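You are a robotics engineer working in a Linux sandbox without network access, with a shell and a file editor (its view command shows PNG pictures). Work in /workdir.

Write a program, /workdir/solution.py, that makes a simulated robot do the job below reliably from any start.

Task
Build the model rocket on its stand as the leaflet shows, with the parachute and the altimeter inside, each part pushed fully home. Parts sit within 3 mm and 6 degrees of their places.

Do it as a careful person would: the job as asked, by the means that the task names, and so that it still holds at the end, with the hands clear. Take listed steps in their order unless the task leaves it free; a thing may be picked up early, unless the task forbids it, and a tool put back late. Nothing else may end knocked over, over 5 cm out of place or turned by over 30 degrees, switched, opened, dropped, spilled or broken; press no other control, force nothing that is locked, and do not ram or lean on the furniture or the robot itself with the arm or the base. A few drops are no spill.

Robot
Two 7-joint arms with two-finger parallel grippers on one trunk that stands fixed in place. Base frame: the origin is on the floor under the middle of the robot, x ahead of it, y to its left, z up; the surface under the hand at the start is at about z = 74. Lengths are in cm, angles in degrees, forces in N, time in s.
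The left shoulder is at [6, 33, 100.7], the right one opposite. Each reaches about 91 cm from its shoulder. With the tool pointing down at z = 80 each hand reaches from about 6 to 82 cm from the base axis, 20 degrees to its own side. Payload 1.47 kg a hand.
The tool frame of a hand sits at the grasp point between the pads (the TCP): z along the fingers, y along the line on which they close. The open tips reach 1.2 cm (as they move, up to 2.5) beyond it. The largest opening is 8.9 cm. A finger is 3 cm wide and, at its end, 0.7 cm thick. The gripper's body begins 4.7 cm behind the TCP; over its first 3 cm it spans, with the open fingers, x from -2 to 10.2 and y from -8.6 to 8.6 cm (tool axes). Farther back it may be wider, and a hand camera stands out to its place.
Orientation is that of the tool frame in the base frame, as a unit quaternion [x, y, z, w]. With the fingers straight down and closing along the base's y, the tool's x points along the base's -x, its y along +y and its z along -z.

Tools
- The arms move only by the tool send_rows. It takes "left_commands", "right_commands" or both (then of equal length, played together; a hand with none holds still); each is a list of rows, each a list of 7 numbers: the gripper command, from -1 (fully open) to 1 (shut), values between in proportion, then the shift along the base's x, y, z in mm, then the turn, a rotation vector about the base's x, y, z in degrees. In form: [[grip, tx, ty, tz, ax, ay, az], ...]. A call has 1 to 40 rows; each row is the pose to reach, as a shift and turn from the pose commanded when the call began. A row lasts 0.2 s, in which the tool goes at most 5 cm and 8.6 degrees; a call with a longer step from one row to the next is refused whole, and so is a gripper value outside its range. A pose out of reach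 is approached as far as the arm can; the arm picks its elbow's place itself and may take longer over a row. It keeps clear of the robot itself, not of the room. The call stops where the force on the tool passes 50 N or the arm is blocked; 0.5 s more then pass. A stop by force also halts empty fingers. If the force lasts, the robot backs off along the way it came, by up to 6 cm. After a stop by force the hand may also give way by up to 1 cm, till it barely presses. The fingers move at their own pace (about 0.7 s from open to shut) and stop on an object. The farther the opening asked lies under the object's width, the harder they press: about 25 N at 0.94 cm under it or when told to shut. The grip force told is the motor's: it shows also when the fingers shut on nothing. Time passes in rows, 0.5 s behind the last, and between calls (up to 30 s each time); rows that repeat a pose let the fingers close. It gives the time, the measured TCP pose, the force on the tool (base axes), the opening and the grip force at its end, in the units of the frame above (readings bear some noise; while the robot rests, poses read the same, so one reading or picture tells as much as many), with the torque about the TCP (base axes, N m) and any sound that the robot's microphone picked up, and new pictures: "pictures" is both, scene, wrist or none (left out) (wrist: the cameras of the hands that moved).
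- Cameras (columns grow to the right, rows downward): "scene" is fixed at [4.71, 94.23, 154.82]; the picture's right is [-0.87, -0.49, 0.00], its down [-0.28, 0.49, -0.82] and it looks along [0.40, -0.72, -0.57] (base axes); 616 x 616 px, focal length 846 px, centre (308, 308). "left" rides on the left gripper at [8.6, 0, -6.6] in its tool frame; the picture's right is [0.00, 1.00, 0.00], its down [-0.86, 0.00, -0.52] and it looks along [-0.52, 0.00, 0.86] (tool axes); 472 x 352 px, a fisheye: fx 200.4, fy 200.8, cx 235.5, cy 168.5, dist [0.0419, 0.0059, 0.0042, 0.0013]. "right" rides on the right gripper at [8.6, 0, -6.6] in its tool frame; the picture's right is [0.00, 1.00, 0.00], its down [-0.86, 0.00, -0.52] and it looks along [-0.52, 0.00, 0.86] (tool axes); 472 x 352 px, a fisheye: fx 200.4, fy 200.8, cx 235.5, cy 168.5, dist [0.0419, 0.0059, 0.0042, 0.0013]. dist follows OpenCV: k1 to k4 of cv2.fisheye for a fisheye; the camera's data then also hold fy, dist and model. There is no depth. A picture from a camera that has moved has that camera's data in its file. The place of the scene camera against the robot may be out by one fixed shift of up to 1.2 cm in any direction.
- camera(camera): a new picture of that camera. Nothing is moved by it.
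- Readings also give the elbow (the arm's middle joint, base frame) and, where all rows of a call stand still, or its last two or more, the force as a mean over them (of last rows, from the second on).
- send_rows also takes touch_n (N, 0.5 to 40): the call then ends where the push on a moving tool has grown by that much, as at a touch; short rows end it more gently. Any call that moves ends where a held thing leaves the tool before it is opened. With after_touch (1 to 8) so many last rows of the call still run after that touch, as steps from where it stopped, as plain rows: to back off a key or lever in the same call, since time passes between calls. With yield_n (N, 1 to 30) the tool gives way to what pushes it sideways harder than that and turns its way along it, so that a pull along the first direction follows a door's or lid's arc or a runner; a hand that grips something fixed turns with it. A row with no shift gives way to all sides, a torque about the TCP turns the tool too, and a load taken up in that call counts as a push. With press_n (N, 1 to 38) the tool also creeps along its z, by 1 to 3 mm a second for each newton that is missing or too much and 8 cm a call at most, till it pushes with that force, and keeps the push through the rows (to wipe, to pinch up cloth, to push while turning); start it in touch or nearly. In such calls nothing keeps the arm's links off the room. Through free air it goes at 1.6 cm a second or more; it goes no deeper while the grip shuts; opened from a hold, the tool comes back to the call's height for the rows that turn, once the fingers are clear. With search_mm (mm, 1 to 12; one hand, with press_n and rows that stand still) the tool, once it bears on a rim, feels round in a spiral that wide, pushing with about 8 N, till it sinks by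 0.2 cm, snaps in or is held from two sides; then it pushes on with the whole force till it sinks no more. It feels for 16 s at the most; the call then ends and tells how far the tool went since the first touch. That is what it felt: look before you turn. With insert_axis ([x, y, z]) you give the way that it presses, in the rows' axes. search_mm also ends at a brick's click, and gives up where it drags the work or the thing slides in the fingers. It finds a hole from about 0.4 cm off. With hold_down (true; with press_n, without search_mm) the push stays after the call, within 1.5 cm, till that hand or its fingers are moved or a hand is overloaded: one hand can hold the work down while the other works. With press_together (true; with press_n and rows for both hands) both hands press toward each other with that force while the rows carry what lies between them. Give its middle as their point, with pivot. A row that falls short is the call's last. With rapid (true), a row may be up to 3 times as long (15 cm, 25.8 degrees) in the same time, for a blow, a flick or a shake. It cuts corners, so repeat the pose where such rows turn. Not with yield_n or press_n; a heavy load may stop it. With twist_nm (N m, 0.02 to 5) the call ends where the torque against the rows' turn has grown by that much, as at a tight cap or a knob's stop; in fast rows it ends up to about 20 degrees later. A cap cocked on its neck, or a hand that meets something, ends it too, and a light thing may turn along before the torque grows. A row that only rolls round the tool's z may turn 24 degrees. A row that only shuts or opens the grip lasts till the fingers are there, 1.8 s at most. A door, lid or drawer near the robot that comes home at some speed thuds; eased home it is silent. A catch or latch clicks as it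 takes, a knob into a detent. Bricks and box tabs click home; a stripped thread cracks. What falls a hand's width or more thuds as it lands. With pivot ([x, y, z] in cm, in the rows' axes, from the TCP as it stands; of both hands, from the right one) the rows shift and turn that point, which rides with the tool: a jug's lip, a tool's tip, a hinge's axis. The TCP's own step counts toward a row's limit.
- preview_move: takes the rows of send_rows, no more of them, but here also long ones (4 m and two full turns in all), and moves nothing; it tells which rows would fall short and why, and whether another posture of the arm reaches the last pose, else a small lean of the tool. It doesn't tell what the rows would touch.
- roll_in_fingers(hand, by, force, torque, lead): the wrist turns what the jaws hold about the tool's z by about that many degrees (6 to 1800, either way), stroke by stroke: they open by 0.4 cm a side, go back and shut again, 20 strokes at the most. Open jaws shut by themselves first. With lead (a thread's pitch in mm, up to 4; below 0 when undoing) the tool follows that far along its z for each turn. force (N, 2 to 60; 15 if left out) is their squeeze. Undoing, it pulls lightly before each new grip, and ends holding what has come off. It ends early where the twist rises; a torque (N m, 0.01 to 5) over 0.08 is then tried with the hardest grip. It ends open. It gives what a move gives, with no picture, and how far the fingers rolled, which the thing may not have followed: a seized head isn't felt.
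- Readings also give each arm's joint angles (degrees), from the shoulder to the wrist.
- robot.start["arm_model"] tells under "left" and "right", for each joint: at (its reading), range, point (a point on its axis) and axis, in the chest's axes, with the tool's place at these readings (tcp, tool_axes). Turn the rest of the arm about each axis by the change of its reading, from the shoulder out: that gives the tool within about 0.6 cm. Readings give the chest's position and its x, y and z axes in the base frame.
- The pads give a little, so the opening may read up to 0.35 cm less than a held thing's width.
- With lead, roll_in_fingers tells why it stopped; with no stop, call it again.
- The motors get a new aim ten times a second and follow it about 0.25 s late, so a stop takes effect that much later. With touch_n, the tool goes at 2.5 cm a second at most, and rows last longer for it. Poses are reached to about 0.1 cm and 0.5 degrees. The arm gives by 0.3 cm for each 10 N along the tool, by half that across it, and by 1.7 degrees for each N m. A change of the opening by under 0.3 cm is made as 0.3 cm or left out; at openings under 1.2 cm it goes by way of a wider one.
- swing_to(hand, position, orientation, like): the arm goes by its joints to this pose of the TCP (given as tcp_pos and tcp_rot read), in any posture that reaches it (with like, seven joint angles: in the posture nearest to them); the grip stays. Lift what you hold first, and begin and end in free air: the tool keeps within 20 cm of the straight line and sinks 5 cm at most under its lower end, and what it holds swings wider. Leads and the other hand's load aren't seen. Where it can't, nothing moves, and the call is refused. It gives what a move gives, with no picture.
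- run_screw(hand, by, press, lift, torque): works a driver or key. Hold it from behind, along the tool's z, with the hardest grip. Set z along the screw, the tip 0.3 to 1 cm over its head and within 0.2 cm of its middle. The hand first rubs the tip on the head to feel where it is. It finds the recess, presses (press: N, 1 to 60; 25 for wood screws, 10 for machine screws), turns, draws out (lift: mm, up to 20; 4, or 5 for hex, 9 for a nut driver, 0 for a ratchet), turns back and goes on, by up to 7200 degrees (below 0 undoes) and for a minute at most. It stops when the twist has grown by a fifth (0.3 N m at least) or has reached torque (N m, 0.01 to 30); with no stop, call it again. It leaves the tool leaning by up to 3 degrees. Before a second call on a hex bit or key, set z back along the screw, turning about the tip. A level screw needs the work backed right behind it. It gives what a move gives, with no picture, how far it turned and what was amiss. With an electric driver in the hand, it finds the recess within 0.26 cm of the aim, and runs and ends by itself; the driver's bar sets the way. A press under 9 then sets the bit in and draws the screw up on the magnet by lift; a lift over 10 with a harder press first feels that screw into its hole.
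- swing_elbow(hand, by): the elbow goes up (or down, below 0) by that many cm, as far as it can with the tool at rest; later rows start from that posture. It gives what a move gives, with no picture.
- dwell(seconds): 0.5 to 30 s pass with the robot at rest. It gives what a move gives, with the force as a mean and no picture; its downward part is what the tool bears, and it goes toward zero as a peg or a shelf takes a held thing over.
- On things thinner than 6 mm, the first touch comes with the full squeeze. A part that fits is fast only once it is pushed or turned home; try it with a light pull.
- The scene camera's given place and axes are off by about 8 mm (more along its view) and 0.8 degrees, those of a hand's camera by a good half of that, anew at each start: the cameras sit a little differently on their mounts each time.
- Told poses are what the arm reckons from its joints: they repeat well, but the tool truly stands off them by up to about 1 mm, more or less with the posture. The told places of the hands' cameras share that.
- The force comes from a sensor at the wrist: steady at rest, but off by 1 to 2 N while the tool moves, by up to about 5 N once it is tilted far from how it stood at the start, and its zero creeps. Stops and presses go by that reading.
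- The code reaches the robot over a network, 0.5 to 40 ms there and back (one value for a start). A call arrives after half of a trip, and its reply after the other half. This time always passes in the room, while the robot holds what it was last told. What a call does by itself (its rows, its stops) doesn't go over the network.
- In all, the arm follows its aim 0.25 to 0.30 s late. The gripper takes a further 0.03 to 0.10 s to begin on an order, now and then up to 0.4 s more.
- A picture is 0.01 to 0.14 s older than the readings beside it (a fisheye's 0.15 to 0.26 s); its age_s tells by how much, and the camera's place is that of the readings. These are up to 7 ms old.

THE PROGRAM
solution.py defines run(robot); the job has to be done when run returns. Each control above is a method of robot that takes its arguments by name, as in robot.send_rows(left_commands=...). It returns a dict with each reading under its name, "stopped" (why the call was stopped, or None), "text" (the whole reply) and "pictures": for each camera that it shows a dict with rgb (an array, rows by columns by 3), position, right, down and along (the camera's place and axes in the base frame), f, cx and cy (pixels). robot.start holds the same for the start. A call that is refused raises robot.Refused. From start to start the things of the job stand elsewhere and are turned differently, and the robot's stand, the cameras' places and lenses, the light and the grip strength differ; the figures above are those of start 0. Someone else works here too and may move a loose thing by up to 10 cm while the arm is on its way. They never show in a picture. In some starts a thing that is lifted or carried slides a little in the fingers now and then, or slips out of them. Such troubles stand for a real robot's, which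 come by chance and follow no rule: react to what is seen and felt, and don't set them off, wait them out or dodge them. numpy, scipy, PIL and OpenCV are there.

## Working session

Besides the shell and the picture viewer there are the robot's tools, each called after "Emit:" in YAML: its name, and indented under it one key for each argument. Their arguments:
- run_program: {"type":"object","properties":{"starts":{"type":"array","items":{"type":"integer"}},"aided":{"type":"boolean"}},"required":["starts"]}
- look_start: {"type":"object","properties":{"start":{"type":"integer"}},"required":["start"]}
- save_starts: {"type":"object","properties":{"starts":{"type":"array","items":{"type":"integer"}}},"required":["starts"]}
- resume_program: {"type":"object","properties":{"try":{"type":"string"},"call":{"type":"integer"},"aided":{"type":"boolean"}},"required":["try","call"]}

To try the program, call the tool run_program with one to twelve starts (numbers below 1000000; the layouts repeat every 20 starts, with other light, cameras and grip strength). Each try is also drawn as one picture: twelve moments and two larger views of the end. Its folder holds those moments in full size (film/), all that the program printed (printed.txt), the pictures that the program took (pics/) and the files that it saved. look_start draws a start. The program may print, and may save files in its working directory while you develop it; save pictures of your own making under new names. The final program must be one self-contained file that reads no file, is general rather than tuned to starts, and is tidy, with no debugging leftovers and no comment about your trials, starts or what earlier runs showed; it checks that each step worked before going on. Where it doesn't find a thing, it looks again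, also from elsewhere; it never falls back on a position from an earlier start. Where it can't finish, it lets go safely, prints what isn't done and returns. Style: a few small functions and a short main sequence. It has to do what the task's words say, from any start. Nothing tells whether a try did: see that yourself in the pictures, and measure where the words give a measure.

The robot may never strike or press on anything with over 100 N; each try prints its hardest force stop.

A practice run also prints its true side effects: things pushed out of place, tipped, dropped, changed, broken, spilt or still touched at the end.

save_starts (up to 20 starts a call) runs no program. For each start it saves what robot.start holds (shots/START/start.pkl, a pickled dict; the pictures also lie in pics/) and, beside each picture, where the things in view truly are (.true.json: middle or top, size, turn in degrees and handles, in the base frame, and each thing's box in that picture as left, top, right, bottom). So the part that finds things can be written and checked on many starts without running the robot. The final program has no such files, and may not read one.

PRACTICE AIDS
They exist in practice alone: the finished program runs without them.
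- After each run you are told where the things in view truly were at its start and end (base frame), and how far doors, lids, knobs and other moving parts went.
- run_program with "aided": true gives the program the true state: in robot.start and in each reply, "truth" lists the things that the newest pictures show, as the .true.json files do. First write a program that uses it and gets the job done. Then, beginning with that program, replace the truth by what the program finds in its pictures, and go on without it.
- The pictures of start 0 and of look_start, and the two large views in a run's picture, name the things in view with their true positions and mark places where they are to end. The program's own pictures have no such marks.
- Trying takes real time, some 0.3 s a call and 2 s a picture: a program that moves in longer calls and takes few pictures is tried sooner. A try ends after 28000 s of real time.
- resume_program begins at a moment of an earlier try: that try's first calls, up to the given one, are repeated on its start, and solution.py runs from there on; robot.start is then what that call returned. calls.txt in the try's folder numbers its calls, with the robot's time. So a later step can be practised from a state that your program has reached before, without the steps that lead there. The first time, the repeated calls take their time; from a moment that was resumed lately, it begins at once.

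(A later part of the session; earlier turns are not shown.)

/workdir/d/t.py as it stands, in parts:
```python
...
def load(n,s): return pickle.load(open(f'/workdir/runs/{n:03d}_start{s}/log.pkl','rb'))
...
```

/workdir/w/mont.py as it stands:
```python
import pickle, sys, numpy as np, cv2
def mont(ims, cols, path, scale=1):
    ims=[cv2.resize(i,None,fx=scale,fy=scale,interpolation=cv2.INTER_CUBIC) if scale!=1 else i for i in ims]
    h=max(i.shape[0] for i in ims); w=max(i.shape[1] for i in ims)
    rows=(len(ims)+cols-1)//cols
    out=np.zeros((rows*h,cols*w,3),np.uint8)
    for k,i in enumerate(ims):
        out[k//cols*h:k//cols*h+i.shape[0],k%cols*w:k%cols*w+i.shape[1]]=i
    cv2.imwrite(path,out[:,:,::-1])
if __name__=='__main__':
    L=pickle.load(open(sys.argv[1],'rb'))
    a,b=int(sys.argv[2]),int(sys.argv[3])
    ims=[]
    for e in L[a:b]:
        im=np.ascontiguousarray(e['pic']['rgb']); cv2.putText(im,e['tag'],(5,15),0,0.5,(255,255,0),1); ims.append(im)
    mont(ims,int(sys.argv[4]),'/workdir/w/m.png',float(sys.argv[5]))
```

```bash
cd /workdir; cat d/job.py; cat d/spy.py; cat d/build.py; cat d/s.py; cat d/v.py; cat d/t.py
```

```text
# ---------------------------------------------------------------- the bench

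class Bench:
    """The arms, the things, and the pictures taken so far."""

    def __init__(self, robot):
        self.arms = [Arm(robot, 'left'), Arm(robot, 'right')]
        self.stand, self.tail, self.holder = stand(), tail(), holder()
        self.fins, self.parts = [fin(n) for n in (1, 2, 3)], round_parts()
        self.views, self.built = [], []

    def others(self, thing):
        return [t for t in [self.tail, self.holder, *self.fins, *self.parts] if t is not thing and t.pose is not None]

    def safe_height(self, arm, pose):
        """The lowest height at which the hand, with its load, passes over all that is near its way."""
        way = np.linspace(arm.pose[:3, 3], pose[:3, 3], 20)
        tops = [t.pose[2, 3] + t.height for t in self.others(arm.load) if apart(way, t.pose[:3, 3]).min() < 14]
        return max(tops + [BENCH + 6]) + (3.5 - arm.hold[2, 3] if arm.load else 4.5)

    def go(self, arm, pose):
        """Takes the hand there, once the other one is out of the way."""
        for other in self.arms:
            if other is not arm and apart(other.pose[:3, 3], other.home[:3, 3]) > 5:
                other.travel(other.home, 105)
        return arm.travel(pose, self.safe_height(arm, pose))

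    def look(self, arm, pose):
        self.go(arm, pose)
        self.views.append(arm.look())
        return self.views[-1]

    def seen_free(self, points):
        """For each point, whether some picture shows the bare bench right through it."""
        pixels = [view.project(points) for view in self.views[:20]]
        return np.max([view.shows(p) * sample(view.likeness('bench'), p) for view, p in zip(self.views, pixels)], 0) > 0.5


def clearance(points, things):
    """How far the points stay off the things."""
    gaps = [thing.distance(points).min() for thing in things if apart(points, thing.pose[:3, 3]).min() < 16]
    return min(gaps + [points[:, 2].min() - BENCH + 1, 9])


# ---------------------------------------------------------------- finding things

def survey(bench, yaw=0):
    """Pictures of the whole bench, two by each hand."""
    stations = [(bench.arms[0], 38, 28), (bench.arms[0], 48, 6), (bench.arms[1], 38, -30), (bench.arms[1], 48, -10)]
    return [bench.look(arm, frame((x + yaw / 12, y, 108), arm.sign * (yaw + 20))) for arm, x, y in stations]


def find(bench, thing, views):
    """Finds the thing in these pictures, or else in new ones from other sides."""
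    for yaw in (None, 0, 160, 80):
        thing.pose = locate(views if yaw is None else survey(bench, yaw), thing, (45, 0), 48, bench.others(thing))
        if thing.pose is not None:
            note('found', thing.name, yaw, err(thing))  #D
            return
    raise Trouble(f'the {thing.name} was not found')


def calibrate(bench, arm):
    """Corrects the camera's mount from pictures all round the stand, and measures the tail and its slots."""
    ring = [(30, 0, 0, 88), (30, 7, 0, 88), (90, 4, 4, 90), (150, 8, 0, 87), (190, 0, 0, 96), (240, 2, -4, 88), (270, 8, 0, 88)]
    pose = bench.stand.pose
    views = [bench.look(arm, frame((*pose[:2, 3], z), arm.sign * yaw) @ frame((ahead, aside, 0))) for yaw, ahead, aside, z in ring]
    disc, bore, *slots = bench.tail.pieces
    pose, _ = fit(views, [disc], pose, [X, Y], (16, 8), calibrate=True)
    pose, share = fit(views, [disc, bore], pose, [X, Y], calibrate=True)
    if share < 0.4:
        raise Trouble('the stand could not be measured')
    turns = [fit(views, slots, frame(pose[:3, 3], yaw), [YAW]) for yaw in range(-60, 60, 10)]
    arm.axis = bench.tail.pose = max(turns, key=lambda result: result[1])[0]
    note('calibrated', arm.side, share, arm.mount, arm.axis[:3, 3], yaw_of(arm.axis), max(t[1] for t in turns))  #D


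def place_fins(bench, views):
    """Sets the poses of the fins in the holder, which may stand either way round."""
    def row(pose):
        return [pose @ frame((-2.78, y, 0.8)) for y in (-4.5, 0, 4.5)]

    def worth(pose):
        return sum(fit(views, fin.pieces, p, [X], (4, 2))[1] for fin, p in zip(bench.fins, row(pose)))
    ways = [bench.holder.pose, bench.holder.pose @ frame(yaw=180)]
    bench.holder.pose = max(ways, key=worth)
    note('fins', [worth(w) for w in ways], yaw_of(bench.holder.pose))  #D
    for fin, pose in zip(bench.fins, row(bench.holder.pose)):
        fin.pose = pose


def follow(bench, thing, view):
    """Finds the thing again where it was or near by; tells how far off it stood."""
    target = bench.holder if thing in bench.fins else thing
    before = target.pose
    target.pose = locate([view], target, before[:3, 3], 13, [] if target is bench.holder else bench.others(target))
    seen = target.pose is not None
    if not seen:
        find(bench, target, survey(bench))
    if target is bench.holder:
        if abs(wrap(yaw_of(target.pose) - yaw_of(before))) > 90:
            target.pose = target.pose @ frame(yaw=180)
        for fin in bench.fins:
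            if fin not in bench.built:
                fin.pose = target.pose @ np.linalg.inv(before) @ fin.pose
    note('follow', thing.name, 'moved', apart(target.pose[:3, 3], before[:3, 3]), err(target))  #D
    return apart(target.pose[:3, 3], before[:3, 3]) if seen else 99


# ---------------------------------------------------------------- picking up

def slot_pose(arm, number):
    return arm.axis @ frame(yaw=120 * number) @ frame((1.945, 0, 1.7))


def grasps(bench, thing):
    """The ways to take the thing, as its pose in the hand and the hand's pose."""
    if thing in bench.fins:
        ways = [(thing.pose, frame(thing.hold, 180))]
    else:
        ways = [(frame(thing.pose[:3, 3], yaw), frame(thing.hold, 0, lean)) for yaw in range(0, 360, 15) for lean in (0, -20)]
    return [(np.linalg.inv(hand), pose @ hand) for pose, hand in ways]


def best_grasp(bench, thing, goal=None):
    """The arm and grasp with the most room, well within reach."""
    shape, options = hand_shape(thing.width + 2), []
    for hold, hand in grasps(bench, thing):
        points = placed(hand, shape)
        room = clearance(points, bench.others(thing))
        cost = 4 * ramp(room, 2, 0) ** 2 + 4 * np.mean(~bench.seen_free(points[points[:, 2] < BENCH + 12])) + 10 * (1 - hand[2, 2])
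        for arm in bench.arms:
            strain = arm.strain(hand) + (arm.strain(goal(arm) @ np.linalg.inv(hold)) if goal else 0)
            busy = apart(arm.pose[:3, 3], hand[:3, 3]) / 100 + abs(arm.twist(hand) - arm.wrist) / 1000
            if room > 0.2:
                options.append((cost + 2 * strain + busy, arm, hold, hand))
    for cost, arm, hold, hand in sorted(options, key=lambda option: option[0])[:12]:
        if arm.reaches(hand, 90):
            note('grasp', thing.name, arm.side, 'yaw', yaw_of(hand), 'lean', hand[2, 2], 'cost', cost, 'room', clearance(placed(hand, shape), bench.others(thing)))  #D
            return arm, hold, hand
    raise Trouble(f'there is no way to take the {thing.name}')


def pick(bench, thing, goal=None):
    """Takes the thing off the bench and gives the arm that holds it."""
    for _ in range(4):
        arm, hold, hand = best_grasp(bench, thing, goal)
        arm.opening = thing.width + 2
        clear = thing.pose[2, 3] + thing.height + 4.5 - hand[2, 3]
        if follow(bench, thing, bench.look(arm, raised(hand, clear))) < 1:
            break
    else:
        raise Trouble(f'the {thing.name} does not stay in its place')
    if thing not in bench.fins:
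        thing.pose = frame(thing.pose[:3, 3], yaw_of(hand))
    hand = thing.pose @ np.linalg.inv(hold)
    arm.move(raised(hand, clear - 1.5))
    if not arm.move(hand, step=1, touch_n=4):
        raise Trouble(f'the fingers met something at the {thing.name}')
    pose, share = fit([arm.look()], thing.pieces, thing.pose, [X, Y])
    note('at', thing.name, share, (np.linalg.inv(thing.pose) @ pose)[:3, 3], err(thing))  #D
    if share < 0.3:
        raise Trouble(f'the {thing.name} is not between the fingers')
    arm.grip(0)
    note('shut', arm.gap, arm.force)  #D
    if not -0.5 < arm.gap - thing.width < 0.25:
        raise Trouble(f'the fingers did not get the {thing.name}')
    arm.load, arm.hold = thing, hold.copy()
    arm.hold[[0, 2], 3] = (np.linalg.inv(arm.pose) @ (thing.pose if thing in bench.fins else pose))[[0, 2], 3]
    arm.move(raised(arm.aim, 2), step=0.7)
    return arm


def measure_hold(arm, view, free):
    before = arm.pose @ arm.hold
    pose, share = fit([view], arm.load.pieces, before, free, (5, 3, 2))
    p2, s2 = fit([view], arm.load.pieces, pose, [X, Y, PITCH], (4, 2))  #D
    note('in hand', arm.load.name, share, (np.linalg.inv(before) @ pose)[:3, 3], s2, (np.linalg.inv(before) @ p2)[:3, 3], turn_between(np.eye(4), np.linalg.inv(before) @ p2)[1], 'gap', arm.gap, held(arm))  #D
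    if share > 0.2 and apart(pose[:3, 3], before[:3, 3]) < 0.5:
        arm.hold = np.linalg.inv(arm.pose) @ pose


def touch(arm, pose, way, step):
    """Moves the held thing along `way` till it meets something, which it should at `pose`; notes how it has slid."""
    way = np.array(way, float)
    if arm.move(pose @ frame(way) @ np.linalg.inv(arm.hold), step=step, touch_n=2.5):
        arm.check_load()
        raise Trouble(f'the {arm.load.name} met nothing')
    arm.check_load()
    way /= np.linalg.norm(way)
    slid = way * (way @ (np.linalg.inv(pose) @ arm.pose @ arm.hold)[:3, 3])
    arm.hold = arm.hold @ frame(-slid)
    note('touch', -slid, arm.force)  #D


def release(arm):
    """Lets go, and lifts the fingers clear."""
    thing, arm.load = arm.load, None
    thing.pose = arm.pose @ arm.hold
    arm.grip(thing.width + 1.5)
    arm.move(raised(arm.aim, thing.pose[2, 3] + thing.height + 4.5 - arm.pose[2, 3]), step=1.5)


def free_spot(bench, arm, thing):
    """The nearest bare place on the bench, away from the rocket and with room for the hand."""
    axis, disc = bench.tail.pose[:3, 3], turned((0, 0), (2, 0), (4, 0), (6, 0), sides=12)
    spots = [axis + radius * heading(yaw) for radius in (15, 18, 21, 24) for yaw in range(0, 360, 10)]

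    def cost(spot):
        room = clearance(spot + turned((0, 0.5), sides=1), [t for t in bench.others(thing)])
        return (20 * np.mean(~bench.seen_free(spot + disc)) + 4 * ramp(room, 7, 3) + 3 * ramp(spot[0] - axis[0], 0, 10)
                + 3 * ramp(arm.sign * spot[1], -10, -20) + 3 * ramp(apart(spot, arm.centre), 55, 66)
                + 3 * ramp(spot[0], 36, 26) + apart(spot, thing.pose[:3, 3]) / 20)
    return min(spots, key=cost)


def set_aside(bench, thing):
    arm = pick(bench, thing)
    spot = free_spot(bench, arm, thing)
    shape = hand_shape(thing.width + 2)
    hands = [frame(spot, yaw) @ np.linalg.inv(arm.hold) for yaw in range(0, 360, 15)]
    hand = min(hands, key=lambda h: 4 * ramp(clearance(placed(h, shape), bench.others(thing)), 3, 0) + 2 * arm.strain(h)
               + abs(arm.twist(h) - arm.wrist) / 300)
    note('aside', thing.name, spot, yaw_of(hand))  #D
    bench.go(arm, raised(hand, 3.5))
    touch(arm, hand @ arm.hold, (0, 0, -1), 0.3)
    note('set down', (arm.pose @ arm.hold)[:3, 3], arm.force)  #D
    release(arm)


# ---------------------------------------------------------------- putting together

def settle(arm, pose):
    """Brings the held thing to the pose, as closely as the arm can."""
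    for _ in range(3):
        arm.carry(pose)
        if apart((arm.pose @ arm.hold)[:3, 3], pose[:3, 3]) < 0.04:
            break


def lower(arm, height, push, zero):
    """Lowers the held thing, giving way to side forces, till it is at `height` or bears `push`; gives its height."""
    for _ in range(25):
        force, left = arm.force - zero, (arm.pose @ arm.hold)[2, 3] - height
        note('      z %.2f' % (arm.pose @ arm.hold)[2, 3], (arm.pose @ arm.hold)[:2, 3], force)  #D
        if force[2] > push or left < 0.1:
            break
        arm.move(frame([*np.clip(0.025 * force[:2], -0.2, 0.2), -min(0.3 if force[2] > 1 else 0.5, left)]) @ arm.aim, rest=2)
        arm.check_load()
    return (arm.pose @ arm.hold)[2, 3]


def push_home(arm, thing, seat):
    """Lowers the held thing onto its seat, feeling for the opening if it meets the rim, and presses it home."""
    settle(arm, raised(seat, thing.mouth - thing.seat + 0.7))
    zero, home = arm.force, seat[2, 3]
    if thing.name == 'parachute':
        floor = BENCH + thing.mouth + 0.3 + tip_length(thing.width) + arm.hold[2, 3]
        return lower(arm, floor, 3, zero) < floor + 0.3
    for _ in range(2):
        if lower(arm, home - 1.5, 3.5, zero) < (home + BENCH + thing.mouth) / 2:
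            break
        arm.move(raised(arm.pose, 0.1))
        arm.read(arm.robot.send_rows(**arm.commands([np.zeros(6)] * 2), press_n=8, search_mm=3))
        arm.aim = arm.pose
    height = lower(arm, home - 1.5, thing.push, zero)
    arm.look(); note('home', height - home, held(arm))  #D
    arm.move(raised(arm.aim, height - (arm.aim @ arm.hold)[2, 3]))
    note('unloaded', arm.force - zero)  #D
    return height < (home + BENCH + thing.mouth) / 2


def add_fin(bench, fin, number):
    arm = pick(bench, fin, lambda arm: slot_pose(arm, number))
    view = bench.look(arm, slot_pose(arm, number) @ frame((-10.5, 0, 14.5), 180))
    measure_hold(arm, view, [Y])
    axis, share = fit([view], bench.tail.pieces, arm.axis, [X, Y, YAW])
    note('axis', share, (np.linalg.inv(arm.axis @ frame(yaw=120 * number)) @ axis)[:3, 3], yaw_of(axis), [t['yaw'] + 90 for t in SPY['truth'] if 'tail' in t['name']])  #D
    arm.axis = frame(arm.axis[:3, 3], yaw_of(axis))
    seat = slot_pose(arm, number)
    arm.carry(seat @ frame((-0.9, 0, 10.6)))
    touch(arm, seat @ frame((-0.9, 0, 7.1)), (0, 0, -1), 0.3)
    for x, z in ((-0.9, 7.6), (0.9, 7.6), (0.9, 6.2)):
        arm.carry(seat @ frame((x, 0, z)))
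    touch(arm, seat @ frame((-0.05, 0, 6.2)), (-1, 0, 0), 0.08)
    if not push_home(arm, fin, seat):
        raise Trouble(f'{fin.name} did not go home')
    release(arm)
    bench.built.append(fin)
    arm.look(); note('placed', err(fin))  #D


def add_part(bench, part):
    arm = pick(bench, part)
    hands = [frame(arm.axis[:3, 3] + part.seat * UP, a) @ np.linalg.inv(arm.hold) for a in range(0, 360, 15)]
    hand = min(hands, key=lambda h: abs(arm.twist(h) - np.clip(arm.wrist, -100, 100)))
    seat, depth = hand @ arm.hold, part.mouth - part.seat
    rim = seat @ frame((0, 1.0 if part.name == 'parachute' else 0.6, depth))
    bench.go(arm, raised(rim, 3.5) @ np.linalg.inv(arm.hold))
    touch(arm, rim, (0, 0, -1), 0.3)
    arm.carry(raised(rim, 3))
    view = arm.look()
    measure_hold(arm, view, [X, Y])
    below = [t for t in bench.built if t.width > 4][-1:]
    if below:
        pose, share = fit([view], below[0].pieces, raised(seat, below[0].seat - part.seat), [X, Y])
        note('mouth', share, (np.linalg.inv(seat) @ pose)[:3, 3])  #D
        if share > 0.3:
            seat = raised(pose, part.seat - below[0].seat)
    if not push_home(arm, part, seat):
        raise Trouble(f'the {part.name} did not go home')
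    release(arm)
    part.pose = seat
    bench.built.append(part)
    pose, share = fit([arm.look()], part.pieces, seat, [Z])
    note('placed', share, (np.linalg.inv(seat) @ pose)[:3, 3], err(part))  #D


def persist(bench, step, thing, *more):
    for _ in range(4):
        try:
            return step(bench, thing, *more)
        except Trouble as trouble:
            note('TROUBLE', trouble)  #D
            for arm in bench.arms:
                if arm.load:
                    raise
                if apart(arm.pose[:3, 3], arm.home[:3, 3]) > 5:
                    note('   at', arm.pose[:3, 3])  #D
                    arm.grip(thing.width + 2)
                    arm.move(raised(arm.aim, 6))
                    arm.robot.dwell(seconds=3)
                    arm.look(); note('   fell', err(thing))  #D
                    if 'tilt 0' not in err(thing): survey(bench); note('   fell', err(thing)); raise  #D
    raise Trouble(f'the {thing.name} could not be put in place')


def run(robot):
    robot = Spy(robot)  #D
    bench = Bench(robot)
    try:
        for arm in bench.arms[::-1]:
            arm.swing_home()
        views = survey(bench)
        find(bench, bench.stand, views)
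        for arm in bench.arms[::-1]:
            calibrate(bench, arm)
        find(bench, bench.holder, views)
        place_fins(bench, views)
        for thing in bench.parts:
            find(bench, thing, views)
        for part in bench.parts:
            if apart(part.pose[:3, 3], bench.tail.pose[:3, 3]) < 11:
                persist(bench, set_aside, part)
        for number, fin in enumerate(bench.fins):
            persist(bench, add_fin, fin, number)
        for part in bench.parts:
            persist(bench, add_part, part)
        for arm in bench.arms:
            arm.travel(arm.home, 108)
        print('done')
    except Trouble as trouble:
        print('Not done:', trouble)
        note('TROUBLE', trouble)  #D
        for arm in bench.arms: arm.look()  #D
    finally:  #D
        robot.save()  #D


import pickle, sys, traceback
NAMES = {'body tube': 'white body tube', 'parachute': 'packed parachute', 'coupler': 'blue coupler', 'altimeter': 'rocket altimeter',
         'clear tube': 'clear payload tube', 'nose cone': 'red nose cone', 'stand': 'rocket tail', 'fin holder': 'fin holder'}
SPY = dict(log=[], truth=[], t=0, calls=0)
np.set_printoptions(precision=2, suppress=True, linewidth=200)


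def note(*a):
    with open('out.txt', 'a') as f:
        print('%4d %3d %5.0f' % (SPY['calls'], len(SPY['log']) - 1, SPY['t']), *[('%.2f' % x if isinstance(x, (float, np.floating)) else x) for x in a], file=f)


def err(thing):
    if thing.pose is None:
        return None
    c = np.concatenate([p.corners for p in thing.pieces]); c = placed(thing.pose, (c.min(0) + c.max(0)) / 2)
    ts = [t for t in SPY['truth'] if t['name'] == NAMES.get(thing.name, 'rocket fin')]
    if not ts:
        return 'unseen'
    t = min(ts, key=lambda t: apart(t['centre'], c))
    return 'err %s true %s tilt %s' % (c - t['centre'], t['centre'], t['tilt'])


class Spy:
    def __init__(self, robot):
        self.robot, self.start, self.Refused = robot, robot.start, robot.Refused
        self.last = robot.start

    def __getattr__(self, name):
        def call(**k):
            r = getattr(self.robot, name)(**k)
            SPY['calls'] += 1
            SPY['t'] = r.get('time_s', SPY['t'])
            if 'left_tcp_pos' in r or 'right_tcp_pos' in r:
                self.last = {**self.last, **r}
            extra = [l for l in r['text'].split('\n') if l and not l.startswith(('left_', 'right_', 'chest', 'time_s')) and 'joints allow' not in l]
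            if name not in ('camera', 'preview_move') and (r['stopped'] or extra):
                note('   >>', name, str(extra)[:200].replace('the force on the tool changed by as much as was asked','touch').replace('; the commanded pose now lies on the row', '|')[:150])
            if name == 'camera':
                side = k['camera']
                if r.get('truth'):
                    seen = {t['name'] for t in r['truth']}
                    SPY['truth'] = [t for t in SPY['truth'] if t['name'] not in seen] + r['truth']
                f = sys._getframe(2)
                tag = f.f_code.co_name if f.f_code.co_name != 'look' else f.f_back.f_code.co_name
                SPY['log'].append(dict(tag='%d %s' % (len(SPY['log']), tag), pic=r['pictures'][side], side=side, truth=r.get('truth'), mount=f.f_locals.get('arm') and f.f_locals['arm'].mount,
                                       pos=self.last.get(side + '_tcp_pos'), quat=self.last.get(side + '_tcp_rot'), gap=self.last.get(side + '_finger_gap'), call=SPY['calls']))
            return r
        return call

    def save(self):
        note(traceback.format_exc())
        pickle.dump(SPY['log'], open('log.pkl', 'wb'))


def held(arm):
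    thing = arm.load
    c = placed(arm.pose @ arm.hold, (thing.corners.min(0) + thing.corners.max(0)) / 2)
    ts = [t for t in SPY['truth'] if t['name'] == NAMES.get(thing.name, 'rocket fin')]
    t = min(ts, key=lambda t: np.linalg.norm(t['centre'] - c))
    return 'TRUE %s tilt %s' % ((t['centre'] - c) @ (arm.pose @ arm.hold)[:3, :3], t['tilt'])
import sys,re
dev=len(sys.argv)<2 or sys.argv[1]!='final'
s=''.join(open(f'/workdir/d/{f}.py').read() for f in ['vision','things','arms','job']+(['spy'] if dev else []))
if dev and len(sys.argv)>1 and sys.argv[1]!='dev': s+='\n'+open(sys.argv[1]).read()
if not dev: s=''.join(l for l in s.splitlines(True) if not l.rstrip().endswith('#D'))
compile(s,'solution.py','exec')
open('/workdir/solution.py','w').write(s); print(len(s.splitlines()),'lines')
# summary of the events of a run
import sys,glob,re
for f in sorted(glob.glob(f'/workdir/runs/{int(sys.argv[1]):03d}_start*/out.txt'),key=lambda f:int(f.split('start')[1].split('/')[0])):
    if len(sys.argv)>2 and f.split('start')[1].split('/')[0] not in sys.argv[2:]: continue
    print('==',f.split('/')[3]); cur=''
    for l in open(f):
        l=l.rstrip(); w=l[15:]
        v=[[float(x) for x in b.split()] for b in re.findall(r'\[([-\d\. e+]+)\]',w)]
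        if w.startswith('grasp'): cur=w[6:16]+w[w.index(' yaw')-6:w.index(' yaw')]
        show=any(k in w for k in ('TROUBLE','fell','short','Error','File','EVENT')) and 'preview' not in w
        if '>>' in w and 'touch' not in w.split('first touch')[0][:70]: show=True
        if 'first touch' in w: show=True; l=l[:100]
        if w.startswith('touch') and max(map(abs,v[0]))>0.25: show=True
        if w.startswith('home') and (abs(float(w.split()[1]))>0.25 or int(w.split()[-1])>3): show=True
        if w.startswith('follow') and float(w.split('moved')[1].split()[0])>0.6: show=True
        if w.startswith('found') and (' None ' not in w or (v and max(map(abs,v[0][:2]))>(1.5 if 'stand' in w else 0.6))): show=True
        if w.startswith('in hand') and int(w.split()[-1])>2: show=True
        if w.startswith('placed') and (not w.endswith(('tilt 0','tilt 1','tilt 2'))): show=True
        if show: print(l[:15],cur,'|',l[15:150].replace('>> send_rows','>>'))
# usage: v.py [crop|full] scale cols run:idx,idx ...
import sys,pickle,glob,cv2,numpy as np
sys.path.insert(0,'/workdir/w')
from mont import mont
mode,scale,cols=sys.argv[1],float(sys.argv[2]),int(sys.argv[3]); ims=[]
for a in sys.argv[4:]:
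    r,idx=a.split(':'); n,s=r.split('_'); L=pickle.load(open(f'/workdir/runs/{int(n):03d}_start{s}/log.pkl','rb'))
    for i in idx.split(','):
        for k in (range(int(i.split('-')[0]),int(i.split('-')[1])+1) if '-' in i[1:] else [int(i)]):
            if k>=len(L): continue
            e=L[k]; im=e['pic']['rgb']
            if mode=='crop': im=im[100:320,126:346]
            im=cv2.resize(np.ascontiguousarray(im),None,fx=scale,fy=scale,interpolation=cv2.INTER_CUBIC); cv2.putText(im,r+' '+e['tag'],(5,15),0,0.5,(255,255,0),1); ims.append(im)
mont(ims,cols,'/workdir/w/m.png')
import sys,pickle,glob,time
sys.path.insert(0,'/workdir/w')
import os
for _f in ('vision','things','arms','job'):
    if os.path.exists(f'/workdir/d/{_f}.py'): exec(compile(open(f'/workdir/d/{_f}.py').read(),_f+'.py','exec'))
from mont import mont
np.set_printoptions(precision=2,suppress=True,linewidth=200)
NAMES={'body tube':'white body tube','parachute':'packed parachute','coupler':'blue coupler','altimeter':'rocket altimeter','clear tube':'clear payload tube','nose cone':'red nose cone','stand':'rocket tail','fin holder':'fin holder'}
def draw(view,pieces,pose,half=60,scale=4,reach=2):
    c=view.project(placed(pose,np.concatenate([p.corners for p in pieces]))); c=(c.min(0)+c.max(0))/2
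    M=np.array([[scale,0,scale*(half-c[0])],[0,scale,scale*(half-c[1])]],float)
    im=cv2.warpAffine(view.picture['rgb'],M,(int(2*half*scale),)*2,flags=cv2.INTER_CUBIC)
    pts,pix,n,ok=edges(view,pieces,pose,reach)
    for q,e,o in zip(view.project(placed(pose,pts)),pix,ok):
        cv2.circle(im,tuple(np.round(M@[*q,1]).astype(int)),1,(0,255,0) if o and np.linalg.norm(q-e)<1 else (255,0,255),-1)
    return im
def load(n,s): return pickle.load(open(f'/workdir/runs/{n:03d}_start{s}/log.pkl','rb'))
def vw(e): return View(e['pic'],e['mount'])
def hp(e):
    P=frame(e['pos']); P[:3,:3]=Rotation.from_quat(e['quat']).as_matrix()@FLIP; return P
```

View /workdir/start0/pics/000_scene.png

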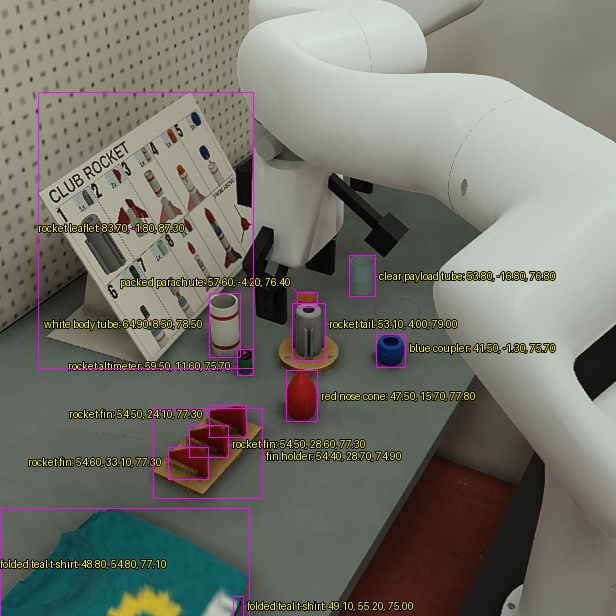

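```bash
cd /workdir; ls runs; cat d/x2.py; ls runs/017_start1 2>/dev/null; cat runs/016_start1/out.txt | sed -n 1,110p | cut -c1-190; nproc; free -g
```

```text
002_start4
003_start0
004_start0
005_start0
006_start0
007_start0
008_start0
009_start10
009_start11
009_start13
009_start16
009_start17
009_start2
009_start5
009_start7
010_start17
011_start0
011_start10
012_start0
012_start10
013_start0
013_start10
013_start2
014_start2
014_start3
015_start0
015_start10
015_start2
015_start3
016_start1
016_start2
016_start4
016_start5
016_start6
016_start7
016_start8
016_start9
017_start2
017_start6
017_start8
017_start9
def add_fin(bench, fin, number):
    arm = pick(bench, fin, lambda arm: slot_pose(arm, number))
    view = bench.look(arm, slot_pose(arm, number) @ frame((-10.5, 0, 14.5), 180))
    h0 = arm.hold; measure_hold(arm, view, [Y]); hy = (np.linalg.inv(h0) @ arm.hold)[1, 3]; arm.hold = h0
    axis, share = fit([view], bench.tail.pieces, arm.axis, [X, Y, YAW])
    arm.axis = frame(arm.axis[:3, 3], yaw_of(axis))
    seat = slot_pose(arm, number)
    ax = (np.linalg.inv(arm.axis @ frame(yaw=120 * number)) @ axis)[:2, 3]
    arm.carry(seat @ frame((-0.9, 0, 10.6)))
    touch(arm, seat @ frame((-0.9, 0, 7.1)), (0, 0, -1), 0.3)
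    for x, z in ((-0.9, 7.6), (0.9, 7.6), (0.5, 6.2)):
        arm.carry(seat @ frame((x, 0, z)))
    def where(): return (np.linalg.inv(seat) @ arm.pose @ arm.hold)[:3, 3]
    v = arm.look()
    d, _ = fit([v], bench.tail.pieces[:1], arm.axis, [X, Y]); f, _ = fit([v], fin.pieces, arm.pose @ arm.hold, [Y], (3, 2))
    near = (np.linalg.inv(arm.axis @ frame(yaw=120 * number)) @ d)[:2, 3], (np.linalg.inv(arm.pose @ arm.hold) @ f)[1, 3]
    def tap(x, y):
        arm.carry(seat @ frame((x, y, 5.4))); zero = arm.force
        arm.carry(seat @ frame((x, y, 4.8)))
        p, F = where(), (arm.force - zero) @ seat[:3, :3]
        note('   tap', x, y, p, F)
        arm.move(raised(arm.aim, 0.6), rest=0)
        return p, F[2] < 1.2
    ys = [tap(0.08, y) for y in (0, 0.06, -0.06, 0.12, -0.12, 0.18, -0.18, 0.25, -0.25)]
    good = [p[1] for p, ok in ys if ok]; y = (min(good) + max(good)) / 2 if good else 0
    xs = [tap(x, y) for x in (0.3, 0.24, 0.18, 0.12, 0.06, 0, -0.06, -0.12)]
    gx = [p[0] for p, ok in xs if ok]; x = (min(gx) + max(gx)) / 2 if gx else 0
    arm.look()
    note('EVENT', arm.side, number, 'hy', hy, 'ax', ax, 'near', near[0], near[1], '| y', np.array([min(good), max(good)]) if good else None, 'x', np.array([min(gx), max(gx)]) if gx else None, [t['yaw'] + 90 for t in SPY['truth'] if 'tail' in t['name']], yaw_of(axis))
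    seat = seat @ frame((x, y, 0))
    settle(arm, raised(seat, 5.5)); zero = arm.force
    if lower(arm, 74, 4, zero) > 77: raise Trouble('x')
    arm.move(raised(arm.aim, 0.3))
    release(arm)
    bench.built.append(fin)
def add_part(bench, part):
    raise SystemExit
def set_aside(bench, part):
    pass
def persist(bench, step, thing, *more):
    if step is add_part: raise Trouble('end')
    step(bench, thing, *more)
_follow = follow
def follow(bench, thing, view):
    p, share = fit([view], bench.holder.pieces, bench.holder.pose, [X, Y, YAW])
    for fin in bench.fins:
        if fin not in bench.built: fin.pose = p @ np.linalg.inv(bench.holder.pose) @ fin.pose
    bench.holder.pose = p
    return 0
  16   3    22 found stand None err [-0.03 -0.2  -4.  ] true [43.1, 4.0, 79.0] tilt 0
  37  10    46 calibrated right 0.92 [ 0.32 -0.   -0.17  0.11  0.34  0.42] [42.65  3.89 74.  ] 0.12 0.29
  62  17    80 calibrated left 0.91 [ 0.1  -0.27  0.14 -0.1   0.01  0.43] [42.79  4.07 74.  ] -0.12 0.31
  62  17    80 found fin holder None err [ 0.02  0.04 -0.1 ] true [47.6, 22.1, 74.9] tilt 0
  62  17    80 fins [np.float64(1.3013363738721981), np.float64(0.48042277955575274)] 31.96
  62  17    80 found body tube None err [ 0.03 -0.03  0.  ] true [53.4, -11.0, 78.5] tilt 0
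  62  17    80 found parachute None err [-0.09 -0.19  0.  ] true [31.2, -14.7, 76.4] tilt 0
  62  17    80 found coupler None err [-0.03  0.    0.03] true [43.2, -6.1, 75.7] tilt 0
  62  17    80 found altimeter None err [ 0.1  -0.   -0.05] true [58.7, 22.2, 75.7] tilt 0
  62  17    80 found clear tube None err [ 0.05 -0.15  0.  ] true [64.8, -19.7, 76.8] tilt 0
  62  17    80 found nose cone None err [ 0.02 -0.01  0.08] true [57.1, 5.5, 77.8] tilt 0
  63  17    80 grasp coupler left yaw -135.00 lean 1.00 cost 0.18 room 1.66
  66  18    98 follow coupler moved 0.22 err [0.09 0.19 0.03] true [43.2, -6.1, 75.7] tilt 0
  69  19   102 at coupler 0.84 [ 0.12 -0.01  0.  ] err [0.09 0.19 0.03] true [43.2, -6.1, 75.7] tilt 0
  70  19   103 shut 4.21 [-0.4  0.1  0. ]
  71  19   105 aside coupler [ 37.66 -10.03  74.  ] -150.00
  75  19   112    >> send_rows ["stopped in row 15 (left hand): touch|'s line, as far along as the tool got"]
  75  19   112 touch [ 0.    0.   -0.02] [-0.1  0.   0.3]
  75  19   112 set down [ 37.67 -10.08  74.  ] [-0.1  0.   0.3]
  78  19   116 grasp fin 1 left yaw -148.04 lean 1.00 cost 3.24 room 0.63
  82  20   120 follow fin 1 moved 0.08 err [-0.04  0.1  -0.1 ] true [47.6, 22.1, 74.9] tilt 0
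  85  21   124 at fin 1 0.81 [ 0.1  -0.04  0.  ] err [0.05 0.05 0.  ] true [50.0, 18.4, 77.3] tilt 0
  86  21   126 shut 0.39 [-0.1  0.2  0.1]
  91  22   132 in hand fin 1 0.35 [-0.    0.11  0.  ] 0.37 [-0.28  0.11  0.  ] 3.05 gap 0.39 TRUE [-0.03  0.02  0.03] tilt 0
  91  22   132 axis 0.72 [0.04 0.01 0.  ] -0.17 [0.0]
  93  22   138    >> send_rows ["stopped in row 14 (left hand): touch|'s line, as far along as the tool got"]
  93  22   138 touch [-0.   -0.    0.04] [-0.4  0.4  0.2]
  97  22   146    >> send_rows ["stopped in row 16 (left hand): touch|'s line, as far along as the tool got"]
  97  22   146 touch [ 0.04 -0.   -0.  ] [ 0.2 -0.2 -0.1]
  98  22   147       z 81.51 [44.71  4.07] [0. 0. 0.]
  99  22   148       z 81.00 [44.73  4.06] [0.1 0.2 0.2]
 100  22   149       z 80.47 [44.73  4.04] [-0.1  0.2  0.1]
 101  22   150       z 79.96 [44.76  4.02] [-0.4  0.  -0.1]
 102  22   152       z 79.50 [44.72  4.07] [-0.2  0.1  0. ]
 103  22   153       z 78.95 [44.7   4.06] [-0.4  0.2  0.2]
 104  22   154       z 78.47 [44.72  4.04] [-0.6  0.1  0. ]
 105  22   155       z 77.99 [44.72  4.  ] [-0.4  0.1  0.1]
 106  22   156       z 77.44 [44.71  4.03] [-0.1  0.3  0. ]
 107  22   157       z 77.00 [44.71  4.06] [0.8 0.5 0.2]
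 108  22   158       z 76.54 [44.7   4.11] [ 0.9 -0.1  0. ]
 109  22   159       z 76.01 [44.7   4.08] [0.  0.  0.2]
 110  22   161       z 75.84 [44.76  4.03] [-1.3  1.7  7.1]
 110  22   161       z 75.84 [44.76  4.03] [-1.3  1.7  7.1]
 111  23   161 home 0.14 TRUE [-0.07 -0.12 -0.13] tilt 1
 112  23   162 unloaded [-0.4  0.1  0.5]
 115  24   165 placed err [0.06 0.01 0.14] true [47.6, 4.0, 78.2] tilt 1
 116  24   165 grasp fin 2 left yaw -148.02 lean 1.00 cost 4.41 room 0.63
 120  25   169 follow fin 2 moved 0.10 err [ 0.06  0.1  -0.1 ] true [47.5, 22.2, 74.9] tilt 0
 123  26   173 at fin 2 0.87 [ 0.08 -0.02  0.  ] err [0.06 0.06 0.  ] true [47.6, 22.3, 77.3] tilt 0
 124  26   175 shut 0.39 [-0.5  0.3 -0.2]
 129  27   182 in hand fin 2 0.34 [-0.   -0.02  0.  ] 0.44 [-0.3  -0.01 -0.  ] 5.27 gap 0.39 TRUE [-0.09  0.02  0.01] tilt 0
 129  27   182 axis 0.69 [-0.    0.03  0.  ] -0.53 [0.0]
 131  27   188    >> send_rows ["stopped in row 15 (left hand): touch|'s line, as far along as the tool got"]
 131  27   188 touch [-0.   -0.    0.01] [-0.3  0.2  0.5]
 135  27   196    >> send_rows ["stopped in row 16 (left hand): touch|'s line, as far along as the tool got"]
 135  27   196 touch [ 0.04 -0.   -0.  ] [-0.8  0.8  0. ]
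 138  27   200       z 81.49 [41.76  5.69] [0. 0. 0.]
 139  27   201       z 81.00 [41.76  5.68] [ 0.  -0.1  0.1]
 140  27   202       z 80.47 [41.75  5.7 ] [-0.1 -0.2  0.3]
 141  27   203       z 80.01 [41.79  5.71] [-0.1 -0.3  0.1]
 142  27   204       z 79.54 [41.79  5.7 ] [-0.1 -0.1  0.1]
 143  27   205       z 78.99 [41.8   5.71] [-0.1 -0.2  0.2]
 144  27   207       z 78.53 [41.79  5.72] [0.  0.  0.2]
 145  27   208       z 78.00 [41.79  5.71] [-0.2 -0.2  0.2]
 146  27   209       z 77.50 [41.79  5.7 ] [-0.1 -0.2  0.2]
 147  27   210       z 77.03 [41.76  5.73] [-0.1  0.   0.1]
 148  27   211       z 76.50 [41.78  5.71] [ 0.3 -0.1  0.2]
 149  27   212       z 76.04 [41.81  5.68] [-0.1  0.1  0.1]
 150  27   213       z 75.80 [41.83  5.69] [-1.9  1.4  5.7]
 150  27   213       z 75.80 [41.83  5.69] [-1.9  1.4  5.7]
 151  27   214       z 75.79 [41.85  5.69] [-2.7  2.6 11.2]
 152  28   214 home 0.09 TRUE [-0.11  0.06 -0.06] tilt 1
 153  28   216 unloaded [-0.1 -0.1  0.6]
 156  29   219 placed err [-0.05  0.1   0.1 ] true [40.4, 8.2, 78.2] tilt 1
 157  29   219 grasp fin 3 left yaw -148.14 lean 1.00 cost 1.58 room 1.27
 161  30   224 follow fin 3 moved 0.12 err [-0.02  0.09 -0.1 ] true [47.5, 22.3, 74.9] tilt 0
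 164  31   228 at fin 3 0.83 [ 0.05 -0.01  0.  ] err [0.   0.17 0.  ] true [45.2, 26.1, 77.3] tilt 0
 165  31   230 shut 0.39 [-0.1  0.1  0.1]
 171  32   239 in hand fin 3 0.37 [-0.   -0.07  0.  ] 0.42 [-0.4  -0.06 -0.  ] 5.14 gap 0.39 TRUE [-0.11 -0.04  0.03] tilt 0
 171  32   239 axis 0.71 [0.03 0.   0.  ] 0.78 [0.0]
 173  32   245    >> send_rows ["stopped in row 14 (left hand): touch|'s line, as far along as the tool got"]
 173  32   245 touch [-0.   -0.    0.01] [-0.4  0.6  0.6]
 177  32   253    >> send_rows ["stopped in row 15 (left hand): touch|'s line, as far along as the tool got"]
 177  32   253 touch [-0.04  0.    0.  ] [-0.7 -0.5  0. ]
 180  32   257       z 81.54 [41.9   2.37] [0. 0. 0.]
 181  32   258       z 80.98 [41.85  2.38] [0.6 0.6 0.2]
 182  32   259       z 80.46 [41.8   2.39] [0.1 0.3 0. ]
 183  32   260       z 80.01 [41.84  2.37] [ 0.2 -0.1  0.1]
 184  32   261       z 79.48 [41.84  2.36] [0.4 0.4 0.3]
 185  32   262       z 79.00 [41.83  2.38] [-1.2 -1.3  0.2]
 186  32   264       z 78.48 [41.84  2.36] [ 0.2 -0.4  0.2]
 187  32   265       z 77.99 [41.86  2.36] [0.2 0.1 0.1]
 188  32   266       z 77.46 [41.84  2.31] [0.5 0.4 0.3]
 189  32   267       z 76.99 [41.81  2.37] [ 0.  -0.7  0.5]
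 190  32   268       z 76.50 [41.84  2.36] [ 0.3 -0.3  0.3]
 191  32   269       z 76.00 [41.84  2.34] [0.1 0.2 0.1]
 192  32   270       z 75.79 [41.88  2.31] [-1.3  1.2  6. ]
 192  32   270       z 75.79 [41.88  2.31] [-1.3  1.2  6. ]
 193  32   272       z 75.78 [41.9  2.3] [-3.3  1.6 11.5]
 194  33   272 home 0.08 TRUE [-0.09  0.07  0.04] tilt 0
 195  33   273 unloaded [ 0.2 -0.6  0.9]
 198  34   276 placed err [-0.02  0.04  0.13] true [40.5, -0.2, 78.2] tilt 1
 199  34   276 grasp body tube left yaw 60.00 lean 1.00 cost 0.17 room 4.81
 203  35   282 follow body tube moved 0.09 err [-0.    0.06  0.  ] true [53.4, -11.0, 78.5] tilt 0
 206  36   287 at body tube 0.69 [-0.01 -0.01  0.  ] err [-0.    0.06  0.  ] true [53.4, -11.0, 78.5] tilt 0
 207  36   289 shut 4.28 [-0.1  0.   0.1]
 212  36   298    >> send_rows ["stopped in row 14 (left hand): touch|'s line, as far along as the tool got"]
 212  36   298 touch [-0.   -0.    0.06] [-0.2  0.2  0.3]
 214  37   300 in hand body tube 0.63 [0.01 0.06 0.  ] 0.68 [0.09 0.06 0.  ] -0.63 gap 4.28 TRUE [-0.02 -0.02 -0.05] tilt 0
 217  37   304       z 83.46 [42.84  4.06] [0. 0. 0.]
2
               total        used        free      shared  buff/cache   available
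Mem:               3           0           3           0           0           3
Swap:              0           0           0
```

```bash
cd /workdir; grep -h EVENT runs/017_start*/out.txt | cut -c1-220; grep -h -E "tap|touch \[|EVENT" runs/017_start6/out.txt | cut -c15-130 | head -70
```

```text
 166  30   236 EVENT right 0 hy 0.06 ax [0.01 0.06] near [-0.04  0.01] 0.03 | y [-0.24 -0.01] x [-0.1   0.07] [-2.0] 0.18
 254  35   343 EVENT right 1 hy 0.15 ax [-0.04  0.02] near [-0.02 -0.04] 0.12 | y None x [0.17 0.24] [-1.0] -1.34
 349  40   462 EVENT left 2 hy -0.01 ax [0.   0.04] near [-0.    0.03] -0.00 | y [-0.1  -0.01] x [0.07 0.21] [-1.0] -0.38
 133  22   182 EVENT left 0 hy 0.11 ax [0.01 0.02] near [-0.07  0.02] 0.13 | y [-0.04  0.18] x [-0.06  0.12] [12.0] -0.40
 133  22   180 EVENT left 0 hy -0.05 ax [-0.02  0.  ] near [-0.08  0.01] -0.02 | y [-0.01  0.21] x [-0.06  0.08] [0.0] 0.22
 222  27   288 EVENT left 1 hy 0.01 ax [0.04 0.03] near [-0.03  0.  ] 0.05 | y [-0.01  0.02] x [-0.04  0.19] [0.0] 0.22
 313  32   402 EVENT left 2 hy 0.08 ax [ 0.02 -0.04] near [-0.02  0.02] 0.06 | y [-0.22 -0.05] x [-0.12  0.09] [-2.0] 0.15
 touch [-0.   -0.    0.05] [ 0.1 -0.4  0.2]
    tap 0.08 0 [0.08 0.03 4.87] [-0.1 -0.1  0.1]
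    tap 0.08 0.06 [0.07 0.09 4.81] [-0.2  0.1  0. ]
    tap 0.08 -0.06 [ 0.08 -0.04  4.79] [0.2 0.  0.2]
    tap 0.08 0.12 [0.21 0.13 5.11] [0.6 0.7 3.8]
    tap 0.08 -0.12 [ 0.09 -0.2   5.1 ] [-0.6 -0.1  3.9]
    tap 0.08 0.18 [0.06 0.18 4.82] [0.1 0.  0. ]
    tap 0.08 -0.18 [ 0.16 -0.22  5.09] [-0.3  0.2  3.1]
    tap 0.08 0.25 [0.16 0.19 5.06] [-0.2  0.4  3.4]
    tap 0.08 -0.25 [ 0.12 -0.31  5.02] [-0.6 -0.   4.3]
    tap 0.30 0.07 [0.32 0.04 5.04] [-0.1  0.1  3.6]
    tap 0.24 0.07 [0.31 0.01 5.02] [-0.6  0.1  3.5]
    tap 0.18 0.07 [0.22 0.06 5.  ] [-0.3  0.4  3.1]
    tap 0.12 0.07 [0.12 0.09 4.74] [-0.1  0.1  0.2]
    tap 0.06 0.07 [0.01 0.06 4.8 ] [0.1 0.1 0.3]
    tap 0 0.07 [0.03 0.04 4.85] [-0.2 -0.  -0.2]
    tap -0.06 0.07 [-0.06  0.11  4.8 ] [ 0.3  0.  -0.4]
    tap -0.12 0.07 [-0.07  0.03  5.  ] [-0.71  0.9   3.5 ]
 EVENT left 0 hy 0.11 ax [0.01 0.02] near [-0.07  0.02] 0.13 | y [-0.04  0.18] x [-0.06  0.12] [12.0] -0.40
```

```bash
cd /workdir; python3 - <<'E'
import pickle
L=pickle.load(open('runs/017_start9/log.pkl','rb'))
print([e['tag'] for e in L])
E
python3 d/v.py crop 2.2 3 17_9:21-26
```

```text
['0 survey', '1 survey', '2 survey', '3 survey', '4 calibrate', '5 calibrate', '6 calibrate', '7 calibrate', '8 calibrate', '9 calibrate', '10 calibrate', '11 calibrate', '12 calibrate', '13 calibrate', '14 calibrate', '15 calibrate', '16 calibrate', '17 calibrate', '18 pick', '19 pick', '20 add_fin', '21 add_fin', '22 add_fin', '23 pick', '24 pick', '25 add_fin', '26 add_fin', '27 add_fin', '28 pick', '29 pick', '30 add_fin', '31 add_fin', '32 add_fin', '33 run', '34 run']
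```

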